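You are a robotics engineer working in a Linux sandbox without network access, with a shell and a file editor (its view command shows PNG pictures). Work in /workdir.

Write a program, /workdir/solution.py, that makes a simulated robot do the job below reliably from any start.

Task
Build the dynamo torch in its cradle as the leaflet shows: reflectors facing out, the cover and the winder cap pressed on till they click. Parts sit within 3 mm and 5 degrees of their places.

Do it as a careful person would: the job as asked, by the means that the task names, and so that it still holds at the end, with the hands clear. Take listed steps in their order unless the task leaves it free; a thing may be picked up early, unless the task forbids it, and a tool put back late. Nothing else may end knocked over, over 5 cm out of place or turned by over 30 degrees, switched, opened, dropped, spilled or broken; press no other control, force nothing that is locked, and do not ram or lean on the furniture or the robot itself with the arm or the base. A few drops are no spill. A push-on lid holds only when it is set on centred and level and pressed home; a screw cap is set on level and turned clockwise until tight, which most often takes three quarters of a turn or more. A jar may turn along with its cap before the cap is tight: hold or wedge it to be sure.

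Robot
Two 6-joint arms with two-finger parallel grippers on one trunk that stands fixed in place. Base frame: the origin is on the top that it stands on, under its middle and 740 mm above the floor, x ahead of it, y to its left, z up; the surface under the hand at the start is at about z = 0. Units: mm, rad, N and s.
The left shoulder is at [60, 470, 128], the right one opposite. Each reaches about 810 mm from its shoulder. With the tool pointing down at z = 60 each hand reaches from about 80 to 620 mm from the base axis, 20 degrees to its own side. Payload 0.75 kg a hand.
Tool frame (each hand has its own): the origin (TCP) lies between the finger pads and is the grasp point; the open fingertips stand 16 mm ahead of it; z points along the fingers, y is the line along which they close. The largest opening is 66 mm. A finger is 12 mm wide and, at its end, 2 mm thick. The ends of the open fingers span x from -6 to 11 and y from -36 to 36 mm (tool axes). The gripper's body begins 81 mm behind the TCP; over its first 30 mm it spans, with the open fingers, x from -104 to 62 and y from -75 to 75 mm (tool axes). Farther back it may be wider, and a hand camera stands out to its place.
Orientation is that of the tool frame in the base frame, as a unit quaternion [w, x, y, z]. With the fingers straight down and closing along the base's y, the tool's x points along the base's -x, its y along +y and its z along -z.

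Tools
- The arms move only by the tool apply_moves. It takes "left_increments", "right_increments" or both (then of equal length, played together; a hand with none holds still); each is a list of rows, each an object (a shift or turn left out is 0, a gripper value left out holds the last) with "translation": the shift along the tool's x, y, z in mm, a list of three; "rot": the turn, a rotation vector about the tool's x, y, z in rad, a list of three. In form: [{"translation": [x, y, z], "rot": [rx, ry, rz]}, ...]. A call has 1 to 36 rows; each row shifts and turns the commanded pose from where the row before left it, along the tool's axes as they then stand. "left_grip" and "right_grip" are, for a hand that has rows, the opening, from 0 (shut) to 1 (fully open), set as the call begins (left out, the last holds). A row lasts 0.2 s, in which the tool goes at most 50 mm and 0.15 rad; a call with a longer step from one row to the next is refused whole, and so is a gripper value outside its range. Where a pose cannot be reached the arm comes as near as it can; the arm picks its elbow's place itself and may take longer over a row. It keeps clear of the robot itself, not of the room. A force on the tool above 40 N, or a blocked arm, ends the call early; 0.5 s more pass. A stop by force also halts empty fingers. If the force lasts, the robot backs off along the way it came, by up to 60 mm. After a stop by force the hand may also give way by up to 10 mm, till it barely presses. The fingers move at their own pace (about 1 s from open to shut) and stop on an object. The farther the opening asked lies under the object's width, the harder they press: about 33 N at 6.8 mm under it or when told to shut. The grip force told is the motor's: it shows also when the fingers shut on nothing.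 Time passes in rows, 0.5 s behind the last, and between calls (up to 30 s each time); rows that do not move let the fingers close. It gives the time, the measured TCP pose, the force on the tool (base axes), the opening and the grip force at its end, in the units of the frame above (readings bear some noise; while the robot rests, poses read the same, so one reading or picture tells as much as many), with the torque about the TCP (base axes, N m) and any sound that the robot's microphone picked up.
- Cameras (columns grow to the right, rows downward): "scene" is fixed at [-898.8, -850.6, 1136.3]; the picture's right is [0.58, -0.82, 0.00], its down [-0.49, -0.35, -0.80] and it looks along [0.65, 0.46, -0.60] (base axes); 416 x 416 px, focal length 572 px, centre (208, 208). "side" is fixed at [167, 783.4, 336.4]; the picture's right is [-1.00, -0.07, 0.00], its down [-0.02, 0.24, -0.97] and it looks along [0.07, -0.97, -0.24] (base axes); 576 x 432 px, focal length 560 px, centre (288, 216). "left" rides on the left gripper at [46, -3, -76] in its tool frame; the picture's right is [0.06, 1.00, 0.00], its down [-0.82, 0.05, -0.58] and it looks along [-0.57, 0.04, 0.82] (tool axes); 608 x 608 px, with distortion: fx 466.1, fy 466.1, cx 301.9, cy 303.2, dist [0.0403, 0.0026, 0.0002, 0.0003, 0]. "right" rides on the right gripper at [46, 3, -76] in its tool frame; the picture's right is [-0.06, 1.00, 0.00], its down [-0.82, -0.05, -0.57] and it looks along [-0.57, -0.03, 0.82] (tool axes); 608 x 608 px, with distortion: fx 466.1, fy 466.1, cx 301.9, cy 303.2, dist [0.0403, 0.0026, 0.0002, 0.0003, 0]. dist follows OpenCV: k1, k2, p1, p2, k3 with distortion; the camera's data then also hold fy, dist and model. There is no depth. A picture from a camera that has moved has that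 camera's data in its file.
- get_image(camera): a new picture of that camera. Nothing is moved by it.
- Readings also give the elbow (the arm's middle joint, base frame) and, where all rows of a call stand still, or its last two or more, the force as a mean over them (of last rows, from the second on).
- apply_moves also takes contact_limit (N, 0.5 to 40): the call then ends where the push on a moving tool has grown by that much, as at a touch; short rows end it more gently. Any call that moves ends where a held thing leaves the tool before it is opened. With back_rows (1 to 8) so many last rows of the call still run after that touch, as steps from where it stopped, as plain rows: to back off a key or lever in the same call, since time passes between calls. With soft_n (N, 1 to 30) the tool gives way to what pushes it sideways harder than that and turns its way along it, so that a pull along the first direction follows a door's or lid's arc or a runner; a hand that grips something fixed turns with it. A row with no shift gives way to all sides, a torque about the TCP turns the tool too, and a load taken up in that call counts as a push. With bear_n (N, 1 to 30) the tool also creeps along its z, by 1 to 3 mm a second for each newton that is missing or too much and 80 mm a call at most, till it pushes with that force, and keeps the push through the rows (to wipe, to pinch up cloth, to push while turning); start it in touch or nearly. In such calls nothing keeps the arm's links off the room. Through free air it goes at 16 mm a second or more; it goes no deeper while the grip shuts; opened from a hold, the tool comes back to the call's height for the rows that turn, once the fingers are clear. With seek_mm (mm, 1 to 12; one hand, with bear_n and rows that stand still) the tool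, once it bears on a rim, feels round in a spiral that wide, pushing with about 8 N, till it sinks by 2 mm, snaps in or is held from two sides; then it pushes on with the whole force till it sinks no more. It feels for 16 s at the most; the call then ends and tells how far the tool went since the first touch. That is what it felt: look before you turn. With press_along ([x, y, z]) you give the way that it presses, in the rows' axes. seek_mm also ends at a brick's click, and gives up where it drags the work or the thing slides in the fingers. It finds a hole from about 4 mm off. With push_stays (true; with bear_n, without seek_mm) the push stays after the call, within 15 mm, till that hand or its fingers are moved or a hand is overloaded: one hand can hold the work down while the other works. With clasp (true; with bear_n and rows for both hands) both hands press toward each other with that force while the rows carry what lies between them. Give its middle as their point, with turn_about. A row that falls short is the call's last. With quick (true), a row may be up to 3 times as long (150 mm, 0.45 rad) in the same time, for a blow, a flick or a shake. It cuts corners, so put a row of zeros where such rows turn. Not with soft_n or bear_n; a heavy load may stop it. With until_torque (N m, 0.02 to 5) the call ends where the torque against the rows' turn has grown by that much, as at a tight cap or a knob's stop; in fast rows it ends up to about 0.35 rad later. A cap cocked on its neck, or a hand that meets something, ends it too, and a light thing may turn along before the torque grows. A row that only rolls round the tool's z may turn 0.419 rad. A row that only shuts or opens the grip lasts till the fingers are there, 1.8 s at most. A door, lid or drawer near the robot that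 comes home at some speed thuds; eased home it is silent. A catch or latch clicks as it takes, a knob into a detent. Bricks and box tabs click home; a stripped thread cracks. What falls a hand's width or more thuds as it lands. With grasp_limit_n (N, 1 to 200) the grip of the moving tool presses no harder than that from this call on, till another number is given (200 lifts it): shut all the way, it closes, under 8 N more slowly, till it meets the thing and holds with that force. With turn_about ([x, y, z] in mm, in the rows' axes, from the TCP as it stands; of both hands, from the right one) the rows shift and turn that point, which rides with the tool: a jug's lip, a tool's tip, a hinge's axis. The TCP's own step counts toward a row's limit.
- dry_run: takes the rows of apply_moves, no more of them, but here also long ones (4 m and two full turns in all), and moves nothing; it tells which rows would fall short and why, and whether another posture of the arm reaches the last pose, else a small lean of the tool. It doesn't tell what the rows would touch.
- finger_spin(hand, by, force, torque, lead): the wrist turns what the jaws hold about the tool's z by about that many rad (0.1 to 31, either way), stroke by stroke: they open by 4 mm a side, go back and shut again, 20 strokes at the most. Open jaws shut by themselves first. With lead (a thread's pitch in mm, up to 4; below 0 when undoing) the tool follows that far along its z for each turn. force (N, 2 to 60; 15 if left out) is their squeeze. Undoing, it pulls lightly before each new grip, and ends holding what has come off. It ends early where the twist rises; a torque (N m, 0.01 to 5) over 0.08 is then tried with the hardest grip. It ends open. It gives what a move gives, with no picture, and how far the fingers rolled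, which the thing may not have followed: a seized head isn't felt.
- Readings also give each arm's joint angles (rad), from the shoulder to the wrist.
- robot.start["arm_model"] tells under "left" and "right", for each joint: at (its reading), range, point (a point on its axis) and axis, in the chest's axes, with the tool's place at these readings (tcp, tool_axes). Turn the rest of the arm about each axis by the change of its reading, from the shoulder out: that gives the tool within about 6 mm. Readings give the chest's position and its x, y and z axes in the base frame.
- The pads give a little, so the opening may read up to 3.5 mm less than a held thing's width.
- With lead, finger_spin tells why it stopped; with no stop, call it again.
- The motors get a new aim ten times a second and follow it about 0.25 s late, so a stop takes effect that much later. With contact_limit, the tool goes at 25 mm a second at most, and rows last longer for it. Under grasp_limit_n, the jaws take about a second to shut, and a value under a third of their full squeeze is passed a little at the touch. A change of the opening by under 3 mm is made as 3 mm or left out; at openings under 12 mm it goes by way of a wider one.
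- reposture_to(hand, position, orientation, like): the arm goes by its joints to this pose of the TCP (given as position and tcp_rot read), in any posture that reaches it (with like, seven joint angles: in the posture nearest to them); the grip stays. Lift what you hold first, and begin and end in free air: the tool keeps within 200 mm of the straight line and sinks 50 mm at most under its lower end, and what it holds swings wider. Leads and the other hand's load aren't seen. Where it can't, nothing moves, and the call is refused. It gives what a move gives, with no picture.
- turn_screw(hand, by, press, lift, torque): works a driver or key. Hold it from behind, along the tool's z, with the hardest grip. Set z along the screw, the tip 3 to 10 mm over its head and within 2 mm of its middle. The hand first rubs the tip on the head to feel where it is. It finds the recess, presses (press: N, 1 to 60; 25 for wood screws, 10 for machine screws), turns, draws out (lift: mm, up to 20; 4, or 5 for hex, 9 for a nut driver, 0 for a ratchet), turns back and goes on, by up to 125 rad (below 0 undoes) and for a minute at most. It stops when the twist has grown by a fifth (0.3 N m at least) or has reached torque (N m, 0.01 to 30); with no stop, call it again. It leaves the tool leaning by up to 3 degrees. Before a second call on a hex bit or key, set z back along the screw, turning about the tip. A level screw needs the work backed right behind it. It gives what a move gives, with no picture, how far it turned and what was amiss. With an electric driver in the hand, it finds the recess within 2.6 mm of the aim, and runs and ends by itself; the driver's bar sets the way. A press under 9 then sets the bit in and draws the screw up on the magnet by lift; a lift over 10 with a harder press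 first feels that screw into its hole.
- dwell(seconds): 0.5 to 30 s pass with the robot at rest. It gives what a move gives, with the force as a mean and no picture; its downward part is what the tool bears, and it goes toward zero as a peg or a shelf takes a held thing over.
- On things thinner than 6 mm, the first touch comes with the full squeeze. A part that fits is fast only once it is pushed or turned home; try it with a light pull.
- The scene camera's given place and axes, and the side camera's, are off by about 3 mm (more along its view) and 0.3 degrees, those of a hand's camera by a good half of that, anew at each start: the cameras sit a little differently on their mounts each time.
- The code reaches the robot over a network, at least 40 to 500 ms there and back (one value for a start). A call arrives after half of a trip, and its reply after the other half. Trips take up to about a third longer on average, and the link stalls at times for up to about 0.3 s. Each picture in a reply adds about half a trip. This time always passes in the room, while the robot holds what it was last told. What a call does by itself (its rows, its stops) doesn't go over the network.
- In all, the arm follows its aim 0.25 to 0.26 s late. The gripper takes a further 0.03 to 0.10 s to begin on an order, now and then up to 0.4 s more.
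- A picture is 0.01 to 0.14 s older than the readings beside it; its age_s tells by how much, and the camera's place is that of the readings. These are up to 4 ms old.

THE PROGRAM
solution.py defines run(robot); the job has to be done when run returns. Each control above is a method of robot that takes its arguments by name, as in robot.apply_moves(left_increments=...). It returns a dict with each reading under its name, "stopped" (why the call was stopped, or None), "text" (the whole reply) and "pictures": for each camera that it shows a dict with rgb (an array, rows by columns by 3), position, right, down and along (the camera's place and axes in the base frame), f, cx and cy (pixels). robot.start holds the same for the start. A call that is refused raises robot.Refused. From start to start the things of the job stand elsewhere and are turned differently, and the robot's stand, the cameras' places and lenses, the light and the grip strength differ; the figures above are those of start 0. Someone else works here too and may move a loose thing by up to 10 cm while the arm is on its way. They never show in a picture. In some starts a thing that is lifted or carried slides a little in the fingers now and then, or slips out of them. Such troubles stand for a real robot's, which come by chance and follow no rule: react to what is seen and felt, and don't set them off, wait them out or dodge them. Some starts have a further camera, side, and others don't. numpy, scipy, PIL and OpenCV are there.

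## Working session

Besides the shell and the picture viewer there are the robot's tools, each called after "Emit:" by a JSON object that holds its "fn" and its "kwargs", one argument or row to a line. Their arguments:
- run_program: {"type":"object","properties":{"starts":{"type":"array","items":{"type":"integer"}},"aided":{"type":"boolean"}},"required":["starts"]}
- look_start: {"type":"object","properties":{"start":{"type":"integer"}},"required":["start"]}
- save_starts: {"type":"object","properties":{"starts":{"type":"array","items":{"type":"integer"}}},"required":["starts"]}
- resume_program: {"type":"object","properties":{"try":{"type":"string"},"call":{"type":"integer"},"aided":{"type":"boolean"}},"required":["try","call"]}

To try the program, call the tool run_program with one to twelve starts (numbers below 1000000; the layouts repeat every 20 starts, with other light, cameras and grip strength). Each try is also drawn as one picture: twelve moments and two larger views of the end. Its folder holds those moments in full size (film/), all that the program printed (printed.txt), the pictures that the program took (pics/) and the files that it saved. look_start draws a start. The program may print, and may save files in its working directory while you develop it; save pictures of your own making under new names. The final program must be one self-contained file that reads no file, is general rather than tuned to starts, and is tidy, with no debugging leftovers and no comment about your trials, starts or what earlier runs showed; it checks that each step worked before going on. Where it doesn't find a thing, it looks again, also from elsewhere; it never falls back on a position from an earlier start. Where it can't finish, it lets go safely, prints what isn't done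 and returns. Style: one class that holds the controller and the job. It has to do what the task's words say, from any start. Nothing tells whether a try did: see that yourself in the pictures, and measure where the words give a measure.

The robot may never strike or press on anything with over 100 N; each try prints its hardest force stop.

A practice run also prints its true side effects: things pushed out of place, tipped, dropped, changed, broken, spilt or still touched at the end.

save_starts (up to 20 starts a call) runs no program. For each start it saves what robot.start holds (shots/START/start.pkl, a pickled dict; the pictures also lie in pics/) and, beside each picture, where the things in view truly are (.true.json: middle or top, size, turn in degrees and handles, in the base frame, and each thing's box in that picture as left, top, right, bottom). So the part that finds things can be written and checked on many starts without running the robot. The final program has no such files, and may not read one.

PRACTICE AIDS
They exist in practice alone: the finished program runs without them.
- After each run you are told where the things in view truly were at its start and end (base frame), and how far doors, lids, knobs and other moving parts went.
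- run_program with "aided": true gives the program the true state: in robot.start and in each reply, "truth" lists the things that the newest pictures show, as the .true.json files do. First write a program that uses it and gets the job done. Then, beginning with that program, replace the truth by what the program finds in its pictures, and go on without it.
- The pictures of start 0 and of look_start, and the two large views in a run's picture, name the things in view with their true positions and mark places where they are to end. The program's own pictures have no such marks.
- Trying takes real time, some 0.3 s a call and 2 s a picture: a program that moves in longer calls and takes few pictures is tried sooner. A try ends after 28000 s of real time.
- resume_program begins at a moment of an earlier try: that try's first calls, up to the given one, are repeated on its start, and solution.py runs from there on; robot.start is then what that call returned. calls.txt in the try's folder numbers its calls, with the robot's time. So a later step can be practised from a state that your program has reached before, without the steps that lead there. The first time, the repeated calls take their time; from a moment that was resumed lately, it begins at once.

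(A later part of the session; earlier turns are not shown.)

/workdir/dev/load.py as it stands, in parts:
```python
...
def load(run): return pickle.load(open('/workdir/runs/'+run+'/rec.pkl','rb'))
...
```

```bash
cd /workdir && python3 -c "
import pickle
D=pickle.load(open('dev/D.pkl','rb'))
for k,v in D.items(): print(k,{a:round(float(b),2) for a,b in v.items()})
"; cat layouts.py; python3 layouts.py; cat dev/p1.py dev/p2.py dev/p5.py dev/mont.py; ls runs runs/006_start2 | head -40
```

```text
shell {'bx': 90.11, 'by': 48.13, 'bz': 10.65, 'bw': 0.64, 'fx': 78.65, 'fy': 36.67, 'fz': 19.63, 'ox': 71.05, 'oy': 28.94, 'wx': 65.0, 'wy': 23.0, 'wz': 20.18, 'floor': 15.0, 'lxo': 67.11, 'lye': 17.72, 'lz': 24.97, 'lyo': 24.91, 'ls0': -40.0, 'ls1': 60.0, 'r1a': -42.47, 'r1b': -40.15, 'r2a': -21.46, 'r2b': -19.12, 'rz': 20.99, 'cy': 17.7, 'ringx': -6.0, 'ri': 11.39, 'ro': 13.25, 'ringz': 20.13, 'p1x': 15.0, 'p1r': 3.91, 'p1z': 28.23, 'n1r': 1.92, 'n1z': 37.23, 'p2x': 43.0, 'p2r': 5.0, 'p2z': 35.9, 'n2r': 2.51, 'n2z': 44.3}
reflector {'x0': -9.5, 'x1': 9.44, 'y': 22.06, 'h': 26.14, 'b': 1.04, 'dr': 9.37, 'dy': 10.41, 'dz': 15.89, 'dt': 1.32, 't0': -6.46, 't1': 5.2, 'ty': 8.38}
cell {'x': 8.42, 'y': 16.83, 'h': 22.0, 'b': 2.17, 'sy': 10.49, 'sw': 2.57, 'sx': 3.08}
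dynamo {'r': 10.91, 'h': 13.02, 'c0': 4.7, 'c1': 9.68, 'pr': 3.93, 'ph': 18.0}
small {'r': 16.57, 'h': 3.05, 'pr': 5.95, 'ph': 14.0, 'br': 2.21}
drive {'r': 21.55, 'h': 3.0, 'hr': 7.05, 'hh': 12.01, 's': 3.99, 'sh': 23.61, 'tr': 2.54, 'th': 29.05}
cover {'x': 69.95, 'y': 27.87, 'h': 26.31, 'hx': 43.08, 'hr': 8.07}
winder {'o': 9.48, 'i': 4.56, 'h': 10.07, 'ay': 5.73, 'ah': 5.01, 'ax': -55.97, 'kx': -49.33, 'kr': 7.39, 'kh': 26.0, 'kb': 2.38}
cap {'r': 7.85, 'h': 11.0, 'b': 0.89}
import json,pickle,numpy as np,cv2
for s in range(20):
    t=json.load(open(f'shots/{s}/pics/000_scene.true.json'))['things']
    d=pickle.load(open(f'shots/{s}/start.pkl','rb'))
    print(s,d['left_position'],d['right_position'],[c for c in d['pictures']], d['pictures']['scene']['position'],d['pictures']['side']['position'], d['arm_model']['left']['point'][1])
    for x in t: print('    ',x['name'],x['centre'],x['size'],x['yaw'],x['tilt'],x['foot_top_z'])
0 [350.7, 34.4, 216.7] [352.1, -325.0, 257.1] ['scene', 'right', 'left', 'side'] [-898.8 -850.6 1136.3] [167.  783.4 336.4] [60.0, 470.0, 0.0]
     reflector block [156.0, -56.0, 13.0] [21.0, 44.0, 26.0] 57.0 0 [0.0, 26.0]
     cell pack [148.0, 153.0, 11.0] [17.0, 34.0, 22.0] -131.0 0 [0.0, 22.0]
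     dynamo [217.0, 82.0, 9.0] [22.0, 22.0, 18.0] -51.0 0 [0.0, 19.0]
     small gear [369.0, -18.0, 7.0] [33.0, 33.0, 14.0] -53.0 0 [0.0, 14.0]
     drive gear [343.0, -113.0, 15.0] [42.0, 42.0, 30.0] -167.0 0 [0.0, 30.0]
     torch winder [60.0, -270.0, 13.0] [66.0, 19.0, 26.0] 55.0 0 [0.0, 26.0]
     torch cover [279.0, -331.0, 13.0] [140.0, 56.0, 27.0] -87.0 0 [0.0, 27.0]
     winder cap [158.0, 12.0, 6.0] [16.0, 16.0, 11.0] 164.0 0 [0.0, 11.0]
     leaflet [533.0, -12.0, 133.0] [420.0, 193.0, 265.0] -108.0 0 [0.0, 265.0]
     torch shell [256.0, -50.0, 29.0] [140.0, 56.0, 34.0] -103.0 0 [12.0, 46.0]
     parts bin [421.0, -641.0, 63.0] [150.0, 235.0, 125.0] -13.0 0 [0.0, 125.0]
1 [296.5, 193.8, 291.3] [339.9, -85.5, 217.2] ['scene', 'right', 'left', 'side'] [-553.2 -752.4  833.2] [-327.7  696.8  533. ] [60.0, 470.0, 0.0]
     reflector block [82.0, 170.0, 13.0] [21.0, 44.0, 26.0] -68.0 0 [0.0, 26.0]
     cell pack [208.0, 191.0, 11.0] [17.0, 34.0, 22.0] -88.0 0 [0.0, 22.0]
     dynamo [369.0, 338.0, 9.0] [22.0, 22.0, 18.0] -174.0 0 [0.0, 19.0]
     small gear [296.0, 204.0, 7.0] [33.0, 33.0, 14.0] 115.0 0 [0.0, 14.0]
     drive gear [215.0, -138.0, 15.0] [42.0, 42.0, 30.0] -3.0 0 [0.0, 30.0]
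     torch winder [119.0, -107.0, 13.0] [66.0, 19.0, 26.0] -139.0 0 [0.0, 26.0]
     torch cover [225.0, -244.0, 13.0] [140.0, 56.0, 27.0] -168.0 0 [0.0, 27.0]
     winder cap [143.0, -51.0, 6.0] [16.0, 16.0, 11.0] -34.0 0 [0.0, 11.0]
     leaflet [520.0, 37.0, 133.0] [420.0, 193.0, 265.0] -92.0 0 [0.0, 265.0]
     torch shell [233.0, 38.0, 29.0] [140.0, 56.0, 34.0] -91.0 0 [12.0, 46.0]
2 [300.0, 188.9, 286.5] [335.9, -102.7, 217.4] ['scene', 'right', 'left', 'side'] [-190.3 -432.2  850.6] [368.9 807.8 349.1] [60.0, 470.0, 0.0]
     reflector block [224.0, 212.0, 13.0] [21.0, 44.0, 26.0] -57.0 0 [0.0, 26.0]
     cell pack [320.0, 118.0, 11.0] [17.0, 34.0, 22.0] -96.0 0 [0.0, 22.0]
     dynamo [212.0, 269.0, 9.0] [22.0, 22.0, 18.0] 170.0 0 [0.0, 19.0]
     small gear [50.0, 81.0, 7.0] [33.0, 33.0, 14.0] -25.0 0 [0.0, 14.0]
     drive gear [280.0, -115.0, 15.0] [42.0, 42.0, 30.0] -143.0 0 [0.0, 30.0]
     torch winder [17.0, -314.0, 13.0] [66.0, 19.0, 26.0] -49.0 0 [0.0, 26.0]
     torch cover [396.0, -210.0, 13.0] [140.0, 56.0, 27.0] -151.0 0 [0.0, 27.0]
     winder cap [143.0, -61.0, 6.0] [16.0, 16.0, 11.0] -8.0 0 [0.0, 11.0]
     leaflet [469.0, 90.0, 133.0] [420.0, 193.0, 265.0] -96.0 0 [0.0, 265.0]
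     torch shell [208.0, 56.0, 29.0] [140.0, 56.0, 34.0] -93.0 0 [12.0, 46.0]
3 [358.8, 320.3, 249.5] [286.3, -20.9, 217.5] ['scene', 'right', 'left', 'side'] [-169.1 -280.9  855.8] [ 60.9 927.1 364.5] [60.0, 470.0, 0.0]
     reflector block [402.0, 59.0, 13.0] [21.0, 44.0, 26.0] -18.0 0 [0.0, 26.0]
     cell pack [255.0, 375.0, 11.0] [17.0, 34.0, 22.0] -139.0 0 [0.0, 22.0]
     dynamo [237.0, 320.0, 9.0] [22.0, 22.0, 18.0] -154.0 0 [0.0, 19.0]
     small gear [402.0, 122.0, 7.0] [33.0, 33.0, 14.0] 109.0 0 [0.0, 14.0]
     drive gear [142.0, -65.0, 15.0] [42.0, 42.0, 30.0] 46.0 0 [0.0, 30.0]
     torch winder [314.0, -163.0, 13.0] [66.0, 19.0, 26.0] 79.0 0 [0.0, 26.0]
     torch cover [143.0, 59.0, 13.0] [140.0, 56.0, 27.0] 51.0 0 [0.0, 27.0]
     winder cap [174.0, 215.0, 6.0] [16.0, 16.0, 11.0] 75.0 0 [0.0, 11.0]
     torch shell [285.0, 77.0, 29.0] [140.0, 56.0, 34.0] -94.0 0 [12.0, 46.0]
     leaflet [568.0, 166.0, 133.0] [420.0, 193.0, 265.0] -95.0 0 [0.0, 265.0]
     insulating tape [615.0, 593.0, 10.0] [62.0, 62.0, 19.0] -94.0 0 [0.0, 19.0]
4 [342.1, 82.6, 217.4] [342.1, -239.6, 256.5] ['scene', 'right', 'left', 'side'] [ 630.6 -693.3 1220.1] [-477.2 -630.2  374. ] [60.0, 470.0, 0.0]
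     reflector block [448.0, -88.0, 13.0] [21.0, 44.0, 26.0] -79.0 0 [0.0, 26.0]
     cell pack [427.0, -10.0, 11.0] [17.0, 34.0, 22.0] 11.0 0 [0.0, 22.0]
     dynamo [119.0, 85.0, 9.0] [22.0, 22.0, 18.0] 120.0 0 [0.0, 19.0]
     small gear [215.0, 115.0, 7.0] [33.0, 33.0, 14.0] -91.0 0 [0.0, 14.0]
     drive gear [396.0, 117.0, 15.0] [42.0, 42.0, 30.0] -66.0 0 [0.0, 30.0]
     torch winder [214.0, -298.0, 13.0] [66.0, 19.0, 26.0] -172.0 0 [0.0, 26.0]
     torch cover [518.0, -296.0, 13.0] [140.0, 56.0, 27.0] 2.0 0 [0.0, 27.0]
     winder cap [467.0, -14.0, 6.0] [16.0, 16.0, 11.0] -62.0 0 [0.0, 11.0]
     torch shell [353.0, -42.0, 29.0] [140.0, 56.0, 34.0] -93.0 0 [12.0, 46.0]
     leaflet [627.0, -9.0, 133.0] [420.0, 193.0, 265.0] -96.0 0 [0.0, 265.0]
5 [396.3, 254.3, 218.9] [339.3, -89.7, 217.2] ['scene', 'right', 'left', 'side'] [ 774.4 -896.   898.1] [ 275.1 -863.9  321.2] [60.0, 470.0, 0.0]
     reflector block [287.0, 344.0, 13.0] [21.0, 44.0, 26.0] 123.0 0 [0.0, 26.0]
     cell pack [351.0, 244.0, 11.0] [17.0, 34.0, 22.0] -130.0 0 [0.0, 22.0]
     dynamo [470.0, 77.0, 9.0] [22.0, 22.0, 18.0] 50.0 0 [0.0, 19.0]
     small gear [192.0, 92.0, 7.0] [33.0, 33.0, 14.0] -104.0 0 [0.0, 14.0]
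     drive gear [459.0, 170.0, 15.0] [42.0, 42.0, 30.0] -97.0 0 [0.0, 30.0]
     torch winder [492.0, -86.0, 13.0] [66.0, 19.0, 26.0] -127.0 0 [0.0, 26.0]
     torch cover [495.0, -268.0, 13.0] [140.0, 56.0, 27.0] 165.0 0 [0.0, 27.0]
     winder cap [392.0, -73.0, 6.0] [16.0, 16.0, 11.0] 174.0 0 [0.0, 11.0]
     torch shell [360.0, 63.0, 29.0] [140.0, 56.0, 34.0] -80.0 0 [12.0, 46.0]
     leaflet [636.0, 160.0, 133.0] [420.0, 193.0, 265.0] -78.0 0 [0.0, 265.0]
6 [345.4, 70.3, 245.5] [301.3, -184.3, 260.4] ['scene', 'right', 'left', 'side'] [-184.8 -557.2  663.8] [-1157.6 -1431.5   837.9] [60.0, 470.0, 0.0]
     reflector block [407.0, -14.0, 13.0] [21.0, 44.0, 26.0] -167.0 0 [0.0, 26.0]
     cell pack [158.0, 126.0, 11.0] [17.0, 34.0, 22.0] -136.0 0 [0.0, 22.0]
     dynamo [401.0, 65.0, 9.0] [22.0, 22.0, 18.0] 150.0 0 [0.0, 19.0]
     small gear [440.0, 219.0, 7.0] [33.0, 33.0, 14.0] 70.0 0 [0.0, 14.0]
     drive gear [187.0, -120.0, 15.0] [42.0, 42.0, 30.0] -123.0 0 [0.0, 30.0]
     torch winder [51.0, -162.0, 13.0] [66.0, 19.0, 26.0] -107.0 0 [0.0, 26.0]
     torch cover [293.0, -225.0, 13.0] [140.0, 56.0, 27.0] -144.0 0 [0.0, 27.0]
     winder cap [109.0, -100.0, 6.0] [16.0, 16.0, 11.0] -133.0 0 [0.0, 11.0]
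     torch shell [295.0, 29.0, 29.0] [140.0, 56.0, 34.0] -95.0 0 [12.0, 46.0]
     leaflet [560.0, -63.0, 133.0] [420.0, 193.0, 265.0] -93.0 0 [0.0, 265.0]
7 [359.6, 212.4, 219.1] [280.9, -55.5, 238.8] ['scene', 'right', 'left', 'side'] [-260.1 -586.6  813.3] [-503.6  583.2  447.1] [60.0, 470.0, 0.0]
     reflector block [347.0, 214.0, 13.0] [21.0, 44.0, 26.0] 8.0 0 [0.0, 26.0]
     cell pack [76.0, 95.0, 11.0] [17.0, 34.0, 22.0] -35.0 0 [0.0, 22.0]
     dynamo [276.0, 190.0, 9.0] [22.0, 22.0, 18.0] 148.0 0 [0.0, 19.0]
     small gear [99.0, -4.0, 7.0] [33.0, 33.0, 14.0] 42.0 0 [0.0, 14.0]
     drive gear [347.0, 9.0, 15.0] [42.0, 42.0, 30.0] 109.0 0 [0.0, 30.0]
     torch winder [366.0, -306.0, 13.0] [66.0, 19.0, 26.0] -59.0 0 [0.0, 26.0]
     torch cover [29.0, -154.0, 13.0] [140.0, 56.0, 27.0] -26.0 0 [0.0, 27.0]
     winder cap [272.0, -144.0, 6.0] [16.0, 16.0, 11.0] -79.0 0 [0.0, 11.0]
     torch shell [216.0, 0.0, 29.0] [140.0, 56.0, 34.0] -92.0 0 [12.0, 46.0]
     leaflet [494.0, 25.0, 133.0] [420.0, 193.0, 265.0] -92.0 0 [0.0, 265.0]
     insulating tape [522.0, 531.0, 10.0] [62.0, 62.0, 19.0] -92.0 0 [0.0, 19.0]
8 [395.6, 256.7, 219.1] [339.6, -89.6, 217.5] ['scene', 'right', 'left', 'side'] [-547.6  698.2  768.6] [ 167.6 -821.4  324.2] [60.0, 470.0, 0.0]
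     reflector block [147.0, -56.0, 13.0] [21.0, 44.0, 26.0] -161.0 0 [0.0, 26.0]
     cell pack [342.0, 193.0, 11.0] [17.0, 34.0, 22.0] 179.0 0 [0.0, 22.0]
     dynamo [117.0, 230.0, 9.0] [22.0, 22.0, 18.0] -149.0 0 [0.0, 19.0]
     small gear [361.0, 128.0, 7.0] [33.0, 33.0, 14.0] -77.0 0 [0.0, 14.0]
     drive gear [122.0, 29.0, 15.0] [42.0, 42.0, 30.0] -75.0 0 [0.0, 30.0]
     torch winder [371.0, 53.0, 13.0] [66.0, 19.0, 26.0] -85.0 0 [0.0, 26.0]
     torch cover [240.0, -228.0, 13.0] [140.0, 56.0, 27.0] -154.0 0 [0.0, 27.0]
     winder cap [231.0, 237.0, 6.0] [16.0, 16.0, 11.0] -69.0 0 [0.0, 11.0]
     leaflet [533.0, 7.0, 133.0] [420.0, 193.0, 265.0] -78.0 0 [0.0, 265.0]
     torch shell [256.0, 89.0, 29.0] [140.0, 56.0, 34.0] -82.0 0 [12.0, 46.0]
9 [323.8, 141.2, 217.9] [313.5, -160.3, 219.3] ['scene', 'right', 'left', 'side'] [-185.  -928.7 1006.1] [ 195.9 -918.7  391.6] [60.0, 470.0, 0.0]
     reflector block [129.0, 96.0, 13.0] [21.0, 44.0, 26.0] 4.0 0 [0.0, 26.0]
     cell pack [229.0, 365.0, 11.0] [17.0, 34.0, 22.0] -52.0 0 [0.0, 22.0]
     dynamo [352.0, 310.0, 9.0] [22.0, 22.0, 18.0] 72.0 0 [0.0, 19.0]
     small gear [434.0, 325.0, 7.0] [33.0, 33.0, 14.0] 12.0 0 [0.0, 14.0]
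     drive gear [145.0, -159.0, 15.0] [42.0, 42.0, 30.0] -66.0 0 [0.0, 30.0]
     torch winder [220.0, 83.0, 13.0] [66.0, 19.0, 26.0] 82.0 0 [0.0, 26.0]
     torch cover [462.0, -277.0, 13.0] [140.0, 56.0, 27.0] 20.0 0 [0.0, 27.0]
     winder cap [365.0, -164.0, 6.0] [16.0, 16.0, 11.0] -172.0 0 [0.0, 11.0]
     torch shell [348.0, 13.0, 29.0] [140.0, 56.0, 34.0] -84.0 0 [12.0, 46.0]
     leaflet [533.0, 38.0, 133.0] [420.0, 193.0, 265.0] -82.0 0 [0.0, 265.0]
10 [342.5, 83.9, 217.6] [319.0, -149.1, 218.5] ['scene', 'right', 'left', 'side'] [ 106.4 -744.6  479.5] [366.1 945.4 479.5] [60.0, 470.0, 0.0]
     reflector block [480.0, 44.0, 13.0] [21.0, 44.0, 26.0] -47.0 0 [0.0, 26.0]
     cell pack [198.0, 119.0, 11.0] [17.0, 34.0, 22.0] -102.0 0 [0.0, 22.0]
     dynamo [493.0, -45.0, 9.0] [22.0, 22.0, 18.0] -133.0 0 [0.0, 19.0]
     small gear [304.0, 429.0, 7.0] [33.0, 33.0, 14.0] 27.0 0 [0.0, 14.0]
     drive gear [151.0, -142.0, 15.0] [42.0, 42.0, 30.0] -37.0 0 [0.0, 30.0]
     torch winder [438.0, -232.0, 13.0] [66.0, 19.0, 26.0] 79.0 0 [0.0, 26.0]
     torch cover [338.0, -139.0, 13.0] [140.0, 56.0, 27.0] 120.0 0 [0.0, 27.0]
     winder cap [218.0, 63.0, 6.0] [16.0, 16.0, 11.0] 35.0 0 [0.0, 11.0]
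     torch shell [368.0, 70.0, 29.0] [140.0, 56.0, 34.0] -93.0 0 [12.0, 46.0]
     leaflet [644.0, 68.0, 133.0] [420.0, 193.0, 265.0] -89.0 0 [0.0, 265.0]
11 [344.4, 71.7, 217.2] [351.6, -223.6, 219.0] ['scene', 'right', 'left', 'side'] [-133.6  385.4  834.7] [-696.2  694.1  422. ] [60.0, 470.0, 0.0]
     reflector block [289.0, 165.0, 13.0] [21.0, 44.0, 26.0] -40.0 0 [0.0, 26.0]
     cell pack [186.0, 214.0, 11.0] [17.0, 34.0, 22.0] -86.0 0 [0.0, 22.0]
     dynamo [237.0, -5.0, 9.0] [22.0, 22.0, 18.0] -97.0 0 [0.0, 19.0]
     small gear [138.0, 100.0, 7.0] [33.0, 33.0, 14.0] -60.0 0 [0.0, 14.0]
     drive gear [201.0, -134.0, 15.0] [42.0, 42.0, 30.0] 77.0 0 [0.0, 30.0]
     torch winder [165.0, -283.0, 13.0] [66.0, 19.0, 26.0] -116.0 0 [0.0, 26.0]
     torch cover [394.0, -300.0, 13.0] [140.0, 56.0, 27.0] 137.0 0 [0.0, 27.0]
     winder cap [219.0, -269.0, 6.0] [16.0, 16.0, 11.0] -112.0 0 [0.0, 11.0]
     torch shell [316.0, -59.0, 29.0] [140.0, 56.0, 34.0] -95.0 0 [12.0, 46.0]
     leaflet [557.0, 31.0, 133.0] [420.0, 193.0, 265.0] -81.0 0 [0.0, 265.0]
12 [303.4, 181.4, 292.9] [347.0, -54.5, 216.6] ['scene', 'right', 'left', 'side'] [-197.5 -580.4  730. ] [-483.   643.8  399. ] [60.0, 470.0, 0.0]
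     reflector block [256.0, 235.0, 13.0] [21.0, 44.0, 26.0] -3.0 0 [0.0, 26.0]
     cell pack [61.0, 168.0, 11.0] [17.0, 34.0, 22.0] -140.0 0 [0.0, 22.0]
     dynamo [334.0, 191.0, 9.0] [22.0, 22.0, 18.0] 10.0 0 [0.0, 19.0]
     small gear [295.0, 414.0, 7.0] [33.0, 33.0, 14.0] 40.0 0 [0.0, 14.0]
     drive gear [163.0, -65.0, 15.0] [42.0, 42.0, 30.0] 129.0 0 [0.0, 30.0]
     torch winder [68.0, -252.0, 13.0] [66.0, 19.0, 26.0] -139.0 0 [0.0, 26.0]
     torch cover [330.0, -233.0, 13.0] [140.0, 56.0, 27.0] 78.0 0 [0.0, 27.0]
     winder cap [201.0, -156.0, 6.0] [16.0, 16.0, 11.0] 23.0 0 [0.0, 11.0]
     leaflet [471.0, 259.0, 133.0] [420.0, 193.0, 265.0] -86.0 0 [0.0, 265.0]
     torch shell [214.0, 100.0, 29.0] [140.0, 56.0, 34.0] -83.0 0 [12.0, 46.0]
     parts bin [568.0, -400.0, 63.0] [150.0, 235.0, 125.0] 7.0 0 [0.0, 125.0]
13 [279.2, 219.2, 316.5] [282.6, -51.7, 252.7] ['scene', 'right', 'left', 'side'] [-258.2  515.2  848.3] [ 249.  -819.3  434.7] [60.0, 470.0, 0.0]
     reflector block [171.0, 377.0, 13.0] [21.0, 44.0, 26.0] 6.0 0 [0.0, 26.0]
     cell pack [126.0, 98.0, 11.0] [17.0, 34.0, 22.0] 154.0 0 [0.0, 22.0]
     dynamo [-3.0, 168.0, 9.0] [22.0, 22.0, 18.0] -162.0 0 [0.0, 19.0]
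     small gear [149.0, 22.0, 7.0] [33.0, 33.0, 14.0] -45.0 0 [0.0, 14.0]
     drive gear [341.0, 15.0, 15.0] [42.0, 42.0, 30.0] -9.0 0 [0.0, 30.0]
     torch winder [118.0, -89.0, 13.0] [66.0, 19.0, 26.0] -168.0 0 [0.0, 26.0]
     torch cover [314.0, -212.0, 13.0] [140.0, 56.0, 27.0] -110.0 0 [0.0, 27.0]
     winder cap [308.0, 116.0, 6.0] [16.0, 16.0, 11.0] -127.0 0 [0.0, 11.0]
     torch shell [251.0, -12.0, 29.0] [140.0, 56.0, 34.0] -79.0 0 [12.0, 46.0]
     leaflet [530.0, 23.0, 133.0] [420.0, 193.0, 265.0] -77.0 0 [0.0, 265.0]
14 [352.7, 225.2, 241.4] [272.6, -91.6, 277.4] ['scene', 'right', 'left', 'side'] [497.  663.9 767.4] [-364.5  612.5  493.1] [60.0, 470.0, 0.0]
     reflector block [205.0, 141.0, 13.0] [21.0, 44.0, 26.0] 132.0 0 [0.0, 26.0]
     cell pack [316.0, 345.0, 11.0] [17.0, 34.0, 22.0] -40.0 0 [0.0, 22.0]
     dynamo [442.0, 245.0, 9.0] [22.0, 22.0, 18.0] 83.0 0 [0.0, 19.0]
     small gear [405.0, 331.0, 7.0] [33.0, 33.0, 14.0] 114.0 0 [0.0, 14.0]
     drive gear [446.0, 29.0, 15.0] [42.0, 42.0, 30.0] -48.0 0 [0.0, 30.0]
     torch winder [112.0, -7.0, 13.0] [66.0, 19.0, 26.0] -115.0 0 [0.0, 26.0]
     torch cover [369.0, -226.0, 13.0] [140.0, 56.0, 27.0] -121.0 0 [0.0, 27.0]
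     winder cap [207.0, 260.0, 6.0] [16.0, 16.0, 11.0] 64.0 0 [0.0, 11.0]
     torch shell [348.0, 128.0, 29.0] [140.0, 56.0, 34.0] -83.0 0 [12.0, 46.0]
     leaflet [587.0, 259.0, 133.0] [420.0, 193.0, 265.0] -81.0 0 [0.0, 265.0]
15 [395.8, 469.1, 291.4] [285.1, -306.5, 297.8] ['scene', 'right', 'left', 'side'] [-34.9 608.6 882.6] [ 318.2 -820.3  375. ] [60.0, 470.0, 0.0]
     reflector block [370.0, -183.0, 13.0] [21.0, 44.0, 26.0] 49.0 0 [0.0, 26.0]
     cell pack [326.0, 123.0, 11.0] [17.0, 34.0, 22.0] 154.0 0 [0.0, 22.0]
     dynamo [207.0, -6.0, 9.0] [22.0, 22.0, 18.0] -148.0 0 [0.0, 19.0]
     small gear [130.0, -96.0, 7.0] [33.0, 33.0, 14.0] 25.0 0 [0.0, 14.0]
     drive gear [330.0, -241.0, 15.0] [42.0, 42.0, 30.0] 166.0 0 [0.0, 30.0]
     torch winder [276.0, -324.0, 13.0] [66.0, 19.0, 26.0] 52.0 0 [0.0, 26.0]
     torch cover [152.0, -226.0, 13.0] [140.0, 56.0, 27.0] 95.0 0 [0.0, 27.0]
     winder cap [421.0, -203.0, 6.0] [16.0, 16.0, 11.0] -98.0 0 [0.0, 11.0]
     torch shell [274.0, -153.0, 29.0] [140.0, 56.0, 34.0] -101.0 0 [12.0, 46.0]
     leaflet [563.0, -183.0, 133.0] [420.0, 193.0, 265.0] -99.0 0 [0.0, 265.0]
     insulating tape [660.0, 323.0, 10.0] [62.0, 62.0, 19.0] -101.0 0 [0.0, 19.0]
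16 [420.9, 366.0, 245.1] [286.7, -16.4, 216.9] ['scene', 'right', 'left', 'side'] [  28.7  329.7 1023. ] [ 234.6 -803.   371.6] [60.0, 470.0, 0.0]
     reflector block [422.0, 30.0, 13.0] [21.0, 44.0, 26.0] -67.0 0 [0.0, 26.0]
     cell pack [119.0, 349.0, 11.0] [17.0, 34.0, 22.0] -2.0 0 [0.0, 22.0]
     dynamo [151.0, 141.0, 9.0] [22.0, 22.0, 18.0] 110.0 0 [0.0, 19.0]
     small gear [460.0, 414.0, 7.0] [33.0, 33.0, 14.0] 159.0 0 [0.0, 14.0]
     drive gear [260.0, 293.0, 15.0] [42.0, 42.0, 30.0] 110.0 0 [0.0, 30.0]
     torch winder [266.0, -106.0, 13.0] [66.0, 19.0, 26.0] -11.0 0 [0.0, 26.0]
     torch cover [377.0, -144.0, 13.0] [140.0, 56.0, 27.0] -75.0 0 [0.0, 27.0]
     winder cap [398.0, -20.0, 6.0] [16.0, 16.0, 11.0] -36.0 0 [0.0, 11.0]
     torch shell [331.0, 116.0, 29.0] [140.0, 56.0, 34.0] -80.0 0 [12.0, 46.0]
     leaflet [609.0, 152.0, 133.0] [420.0, 193.0, 265.0] -82.0 0 [0.0, 265.0]
     insulating tape [519.0, 699.0, 10.0] [62.0, 62.0, 19.0] -80.0 0 [0.0, 19.0]
17 [352.2, 482.9, 313.9] [394.9, -470.2, 201.8] ['scene', 'right', 'left', 'side'] [-477.4  426.   789.5] [259.6 909.  531.9] [60.0, 470.0, 0.0]
     reflector block [94.0, 244.0, 13.0] [21.0, 44.0, 26.0] -86.0 0 [0.0, 26.0]
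     cell pack [56.0, 114.0, 11.0] [17.0, 34.0, 22.0] -123.0 0 [0.0, 22.0]
     dynamo [146.0, 335.0, 9.0] [22.0, 22.0, 18.0] 84.0 0 [0.0, 19.0]
     small gear [299.0, 300.0, 7.0] [33.0, 33.0, 14.0] 141.0 0 [0.0, 14.0]
     drive gear [111.0, 174.0, 15.0] [42.0, 42.0, 30.0] -22.0 0 [0.0, 30.0]
     torch winder [90.0, -102.0, 13.0] [66.0, 19.0, 26.0] 53.0 0 [0.0, 26.0]
     torch cover [317.0, -141.0, 13.0] [140.0, 56.0, 27.0] 86.0 0 [0.0, 27.0]
     winder cap [66.0, 48.0, 6.0] [16.0, 16.0, 11.0] 90.0 0 [0.0, 11.0]
     parts bin [638.0, -362.0, 63.0] [150.0, 235.0, 125.0] 13.0 0 [0.0, 125.0]
     insulating tape [398.0, 691.0, 10.0] [62.0, 62.0, 19.0] -77.0 0 [0.0, 19.0]
     leaflet [482.0, 188.0, 133.0] [420.0, 193.0, 265.0] -79.0 0 [0.0, 265.0]
18 [328.2, 128.6, 218.0] [354.2, -221.3, 219.4] ['scene', 'right', 'left', 'side'] [-581.3  528.9  947.3] [ 155.4 -833.7  493.7] [60.0, 470.0, 0.0]
     reflector block [414.0, 77.0, 13.0] [21.0, 44.0, 26.0] -18.0 0 [0.0, 26.0]
     cell pack [34.0, 165.0, 11.0] [17.0, 34.0, 22.0] 135.0 0 [0.0, 22.0]
     dynamo [398.0, -43.0, 9.0] [22.0, 22.0, 18.0] 95.0 0 [0.0, 19.0]
     small gear [309.0, 207.0, 7.0] [33.0, 33.0, 14.0] -60.0 0 [0.0, 14.0]
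     drive gear [87.0, -1.0, 15.0] [42.0, 42.0, 30.0] 20.0 0 [0.0, 30.0]
     torch winder [237.0, -130.0, 13.0] [66.0, 19.0, 26.0] 17.0 0 [0.0, 26.0]
     torch cover [343.0, -195.0, 13.0] [140.0, 56.0, 27.0] -92.0 0 [0.0, 27.0]
     winder cap [177.0, 152.0, 6.0] [16.0, 16.0, 11.0] -52.0 0 [0.0, 11.0]
     torch shell [294.0, 31.0, 29.0] [140.0, 56.0, 34.0] -84.0 0 [12.0, 46.0]
     leaflet [569.0, 79.0, 133.0] [420.0, 193.0, 265.0] -82.0 0 [0.0, 265.0]
     parts bin [635.0, -478.0, 63.0] [150.0, 235.0, 125.0] 6.0 0 [0.0, 125.0]
19 [315.6, 160.1, 270.2] [312.8, -161.1, 218.8] ['scene', 'right', 'left', 'side'] [  22.6 -412.4  926.7] [-349.5 -603.3  388.2] [60.0, 470.0, 0.0]
     reflector block [238.0, 233.0, 13.0] [21.0, 44.0, 26.0] -86.0 0 [0.0, 26.0]
     cell pack [241.0, 82.0, 11.0] [17.0, 34.0, 22.0] 50.0 0 [0.0, 22.0]
     dynamo [193.0, 15.0, 9.0] [22.0, 22.0, 18.0] -129.0 0 [0.0, 19.0]
     small gear [282.0, 451.0, 7.0] [33.0, 33.0, 14.0] 23.0 0 [0.0, 14.0]
     drive gear [284.0, -166.0, 15.0] [42.0, 42.0, 30.0] 53.0 0 [0.0, 30.0]
     torch winder [418.0, 46.0, 13.0] [66.0, 19.0, 26.0] -40.0 0 [0.0, 26.0]
     torch cover [418.0, -172.0, 13.0] [140.0, 56.0, 27.0] 52.0 0 [0.0, 27.0]
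     winder cap [98.0, 59.0, 6.0] [16.0, 16.0, 11.0] 161.0 0 [0.0, 11.0]
     torch shell [320.0, 88.0, 29.0] [140.0, 56.0, 34.0] -85.0 0 [12.0, 46.0]
     leaflet [571.0, 161.0, 133.0] [420.0, 193.0, 265.0] -83.0 0 [0.0, 265.0]
from load import *
from models import *
import time
P={n:part(n) for n in D}
out=[]
for s in (2,7,14,18):
    d=load(f'006_start{s}');tr=d['extra']['truth']
    arms={h:make_arm(d['start'],h) for h in('left','right')};V=[]
    for tag,h,i,q,o in d['extra']['log']:
        a=arms[h];a.read=q;a.opening=o;v=make_view(getpic(d,i),a);v.tag=tag;v.s=s;V.append(v)
    for h,a in arms.items(): a.tint=table_tint([v for v in V if v.arm is a and v.tag=='survey'])
    for v in V:
        if v.tag=='survey': out.append(v);continue
        n=[k for k in TRUE if TRUE[k]==v.tag][0];t=tr[v.tag];pt=P[n];w=develop(v);t0=time.time()
        C=inv(camera_of(v));G=[]
        for dy in ((0,90,180,270) if n in('reflector','winder','cell') else (0,180) if n=='cover' else (0,)):
            G.append(C@upright(*t['centre'][:2],0,(t['yaw']+dy)*DEG)@pose((-pt.middle[0],0,0)))
        m=match(w,pt,G,35)
        dy=np.degrees(wrap(yaw_of(camera_of(v)@m.pose)-t['yaw']*DEG))
        m2=match(w,pt,[pose(m.pose[:3,3]*(k-1))@m.pose@upright(0,0,0,y) for k in(.92,.96,1,1.04,1.08) for y in (-.07,0,.07)],4)
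        f=refine(w,pt,m2.pose,(5,5,5,.05,.05,.1),reaches=(10,6,4,2.5))
        v.name=n;v.T=f.pose;out.append(v)
        if s==7 or m2.suits<.75: print(s,n,v.arm.hand,'dyaw %4.0f suits %.2f seen %.2f table %.2f fit %.2f  %.2fs'%(dy,m2.suits,m2.seen,m2.on_table,f.fit,time.time()-t0))
pickle.dump(out,open('V.pkl','wb'))
from load import *
from models import *
import os,copy
V=pickle.load(open('V.pkl','rb'))
if os.path.exists('D.pkl'): D.update({k:{**D[k],**v} for k,v in pickle.load(open('D.pkl','rb')).items()})
def bundle(name,views,free,plan,prior=1.5):
    p=dict(D[name]);p0=dict(p);n=len(free)
    for reach in plan:
        pt=part(name,p);M=[];alts=[]
        for k in free:
            q=dict(p);q[k]+=.02;a=copy.copy(pt);a.edges=points_like(name,p,q);alts.append(a)
        for v in views:
            w=develop(v);T=v.T;e=visible_edges(w,pt,T);px,nn=image_normals(w,T,e.points,e.across)
            fo,_,sc=meet_edges(w,T,e,reach);off=((fo-px)*nn).sum(1)
            Jp=np.zeros((len(px),n))
            for k,a in enumerate(alts):
                r0,r1=pt.edges[e.index],a.edges[e.index]
                bev=np.where(r0[:,12:13]>0,(e.points-r0[:,:3])/np.maximum(r0[:,12:13],1e-9),0)
                Jp[:,k]=((project(w,apply(T,r1[:,:3]+bev*r1[:,12:13]))-px)*nn).sum(1)/.02
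            M.append((e,off,sc,np.minimum(1,sc/12)*np.where(e.tinted,1,.5),Jp,edge_jacobian(w,T,e.points,nn)))
        x=np.zeros(n+6*len(views))
        for it in range(7):
            scale=max(.7,reach*.55**(it+1));H=np.zeros((len(x),)*2);g=np.zeros(len(x))
            H[:n,:n]+=np.eye(n)/prior**2;g[:n]+=np.array([p0[k]-p[k] for k in free])/prior**2
            for i,(e,off,sc,w0,Jp,J) in enumerate(M):
                ix=np.r_[np.arange(n),n+6*i+np.arange(6)];A=np.c_[Jp,J];r=off-A@x[ix];w=w0/(1+(r/scale)**2)**2
                H[np.ix_(ix,ix)]+=A.T@(A*w[:,None]);g[ix]+=A.T@(w*off);v=views[i]
                W0=1/np.array(getattr(v,'sig',(20,20,20,.1,.1,.1)),float)**2;H[ix[n:],ix[n:]]+=W0
                if hasattr(v,'T0'): g[ix[n:]]+=W0*untwist(inv(v.T)@v.T0)
                v.fit=NS(edges=e,good=(sc>0)&(abs(r)<1.2))
            x=np.linalg.solve(H,g)
        for k,f in enumerate(free): p[f]+=x[k]
        for i,v in enumerate(views): v.T=v.T@twist(x[n+6*i:n+6*i+6]);v.fit.pose=v.T
    sd=np.sqrt(np.diag(np.linalg.inv(H))[:n])
    print(name,'fit',np.array([v.fit.good.mean() for v in views]));print('  ',' '.join('%s=%.2f(%.2f)'%(k,p[k],s) for k,s in zip(free,sd)))
    D[name]=p
def save(): pickle.dump(D,open('D.pkl','wb'));pickle.dump(V,open('V.pkl','wb'))
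def refit(name,reaches=(14,9,6,4,2.5)):
    pt=part(name)
    for v in V:
        if getattr(v,'name','')==name: v.T=refine(develop(v),pt,v.T,(8,8,8,.1,.1,.1),reaches=reaches).pose
if __name__=='__main__':
    vs=[v for v in V if getattr(v,'name','')=='shell']
    free='bx by bz bw fx fy fz ox oy wz lxo lye lz lyo r1a r1b r2a r2b rz ri ro ringz p1r p1z n1r n1z p2z n2r n2z'.split()
    refit('shell');bundle('shell',vs,free,(4,3,2.5));refit('shell');bundle('shell',vs,free,(3,2.5,2));save()
    mont([draw(v,v.fit,1.4) for v in vs[::8][:4]],2,'/workdir/pics/t.png')
from p2 import *
FREE=dict(reflector='x1 y h b dr dy dz dt t0 t1 ty',cell='x y b sy sw sx',dynamo='r h c0 c1 pr',small='r h pr br',drive='r hr hh s sh tr th',cover='x y h hx hr',winder='o i h ay ah ax kx kr kb',cap='r b')
D['dynamo'].update(h=12,c0=3.5,c1=8.6,ph=18);D['small'].update(r=16.5,h=3.1,ph=14,pr=5.4);D['drive'].update(r=21.3,h=3,hh=12,sh=24,th=30,hr=7,s=3.9,tr=2.5)
ims=[]
for n in sys.argv[1:]:
    vs=[v for v in V if getattr(v,'name','')==n]
    for k in range(3):
        pt=part(n)
        for v in vs:
            w=develop(v)
            if k==0:
                G=[v.T0@upright(0,0,0,y) for y in ((0,np.pi) if n=='reflector' else (0,))]
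                c=[refine(w,pt,match(w,pt,[T],6).pose,v.sig,reaches=(10,6,4,2.5),prior=T) for T in G]
                i=int(np.argmax([f.fit for f in c]));v.T=c[i].pose;v.T0=G[i]
            else: v.T=refine(w,pt,v.T,v.sig,prior=v.T0).pose
        bundle(n,vs,FREE[n].split(),(5,4,3) if k==0 else (3,2.5))
    print('   z',np.array([(camera_of(v)@v.T)[2,3] for v in vs]))
    for v in vs[1::max(1,len(vs)//3)][:3]:
        c=project(v,apply(v.T,part(n).middle));r=part(n).radius*466/v.T[2,3]*1.15;k=150/r
        im=crop(bgr(v.rgb,.7),c,r,k)[:300,:300]
        for p,ok in zip(project(v,apply(v.T,v.fit.edges.points)),v.fit.good): cv2.circle(im,tuple(((p-c+r)*k*16).astype(int)),16,(0,255,0) if ok else (255,0,255),-1,cv2.LINE_AA,4)
        ims.append(im)
save();mont(ims,6,'/workdir/pics/t.png')
import sys,cv2,numpy as np
def mont(ims,cols,out,scale=1.0):
    h=max(i.shape[0] for i in ims);w=max(i.shape[1] for i in ims)
    ims=[cv2.copyMakeBorder(i,0,h-i.shape[0],0,w-i.shape[1],0) for i in ims]
    while len(ims)%cols: ims.append(np.zeros_like(ims[0]))
    m=np.vstack([np.hstack(ims[i:i+cols]) for i in range(0,len(ims),cols)])
    if scale!=1: m=cv2.resize(m,None,fx=scale,fy=scale,interpolation=cv2.INTER_CUBIC if scale>1 else cv2.INTER_AREA)
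    cv2.imwrite(out,m)
if __name__=='__main__':
    cols=int(sys.argv[1]);sc=float(sys.argv[2])
    ims=[]
    for f in sys.argv[3:]:
        im=cv2.imread(f); cv2.putText(im,f.split('/')[-1][:-4],(5,im.shape[0]-8),0,0.6,(0,255,255),1); ims.append(im)
    mont(ims,cols,'/workdir/pics/t.png',sc)
runs:
002_start17
003_start1
004_start1
005_start1
006_start14
006_start18
006_start2
006_start7

runs/006_start2:
calls.txt
film
film.png
pics
printed.txt
rec.pkl
solution.py
```

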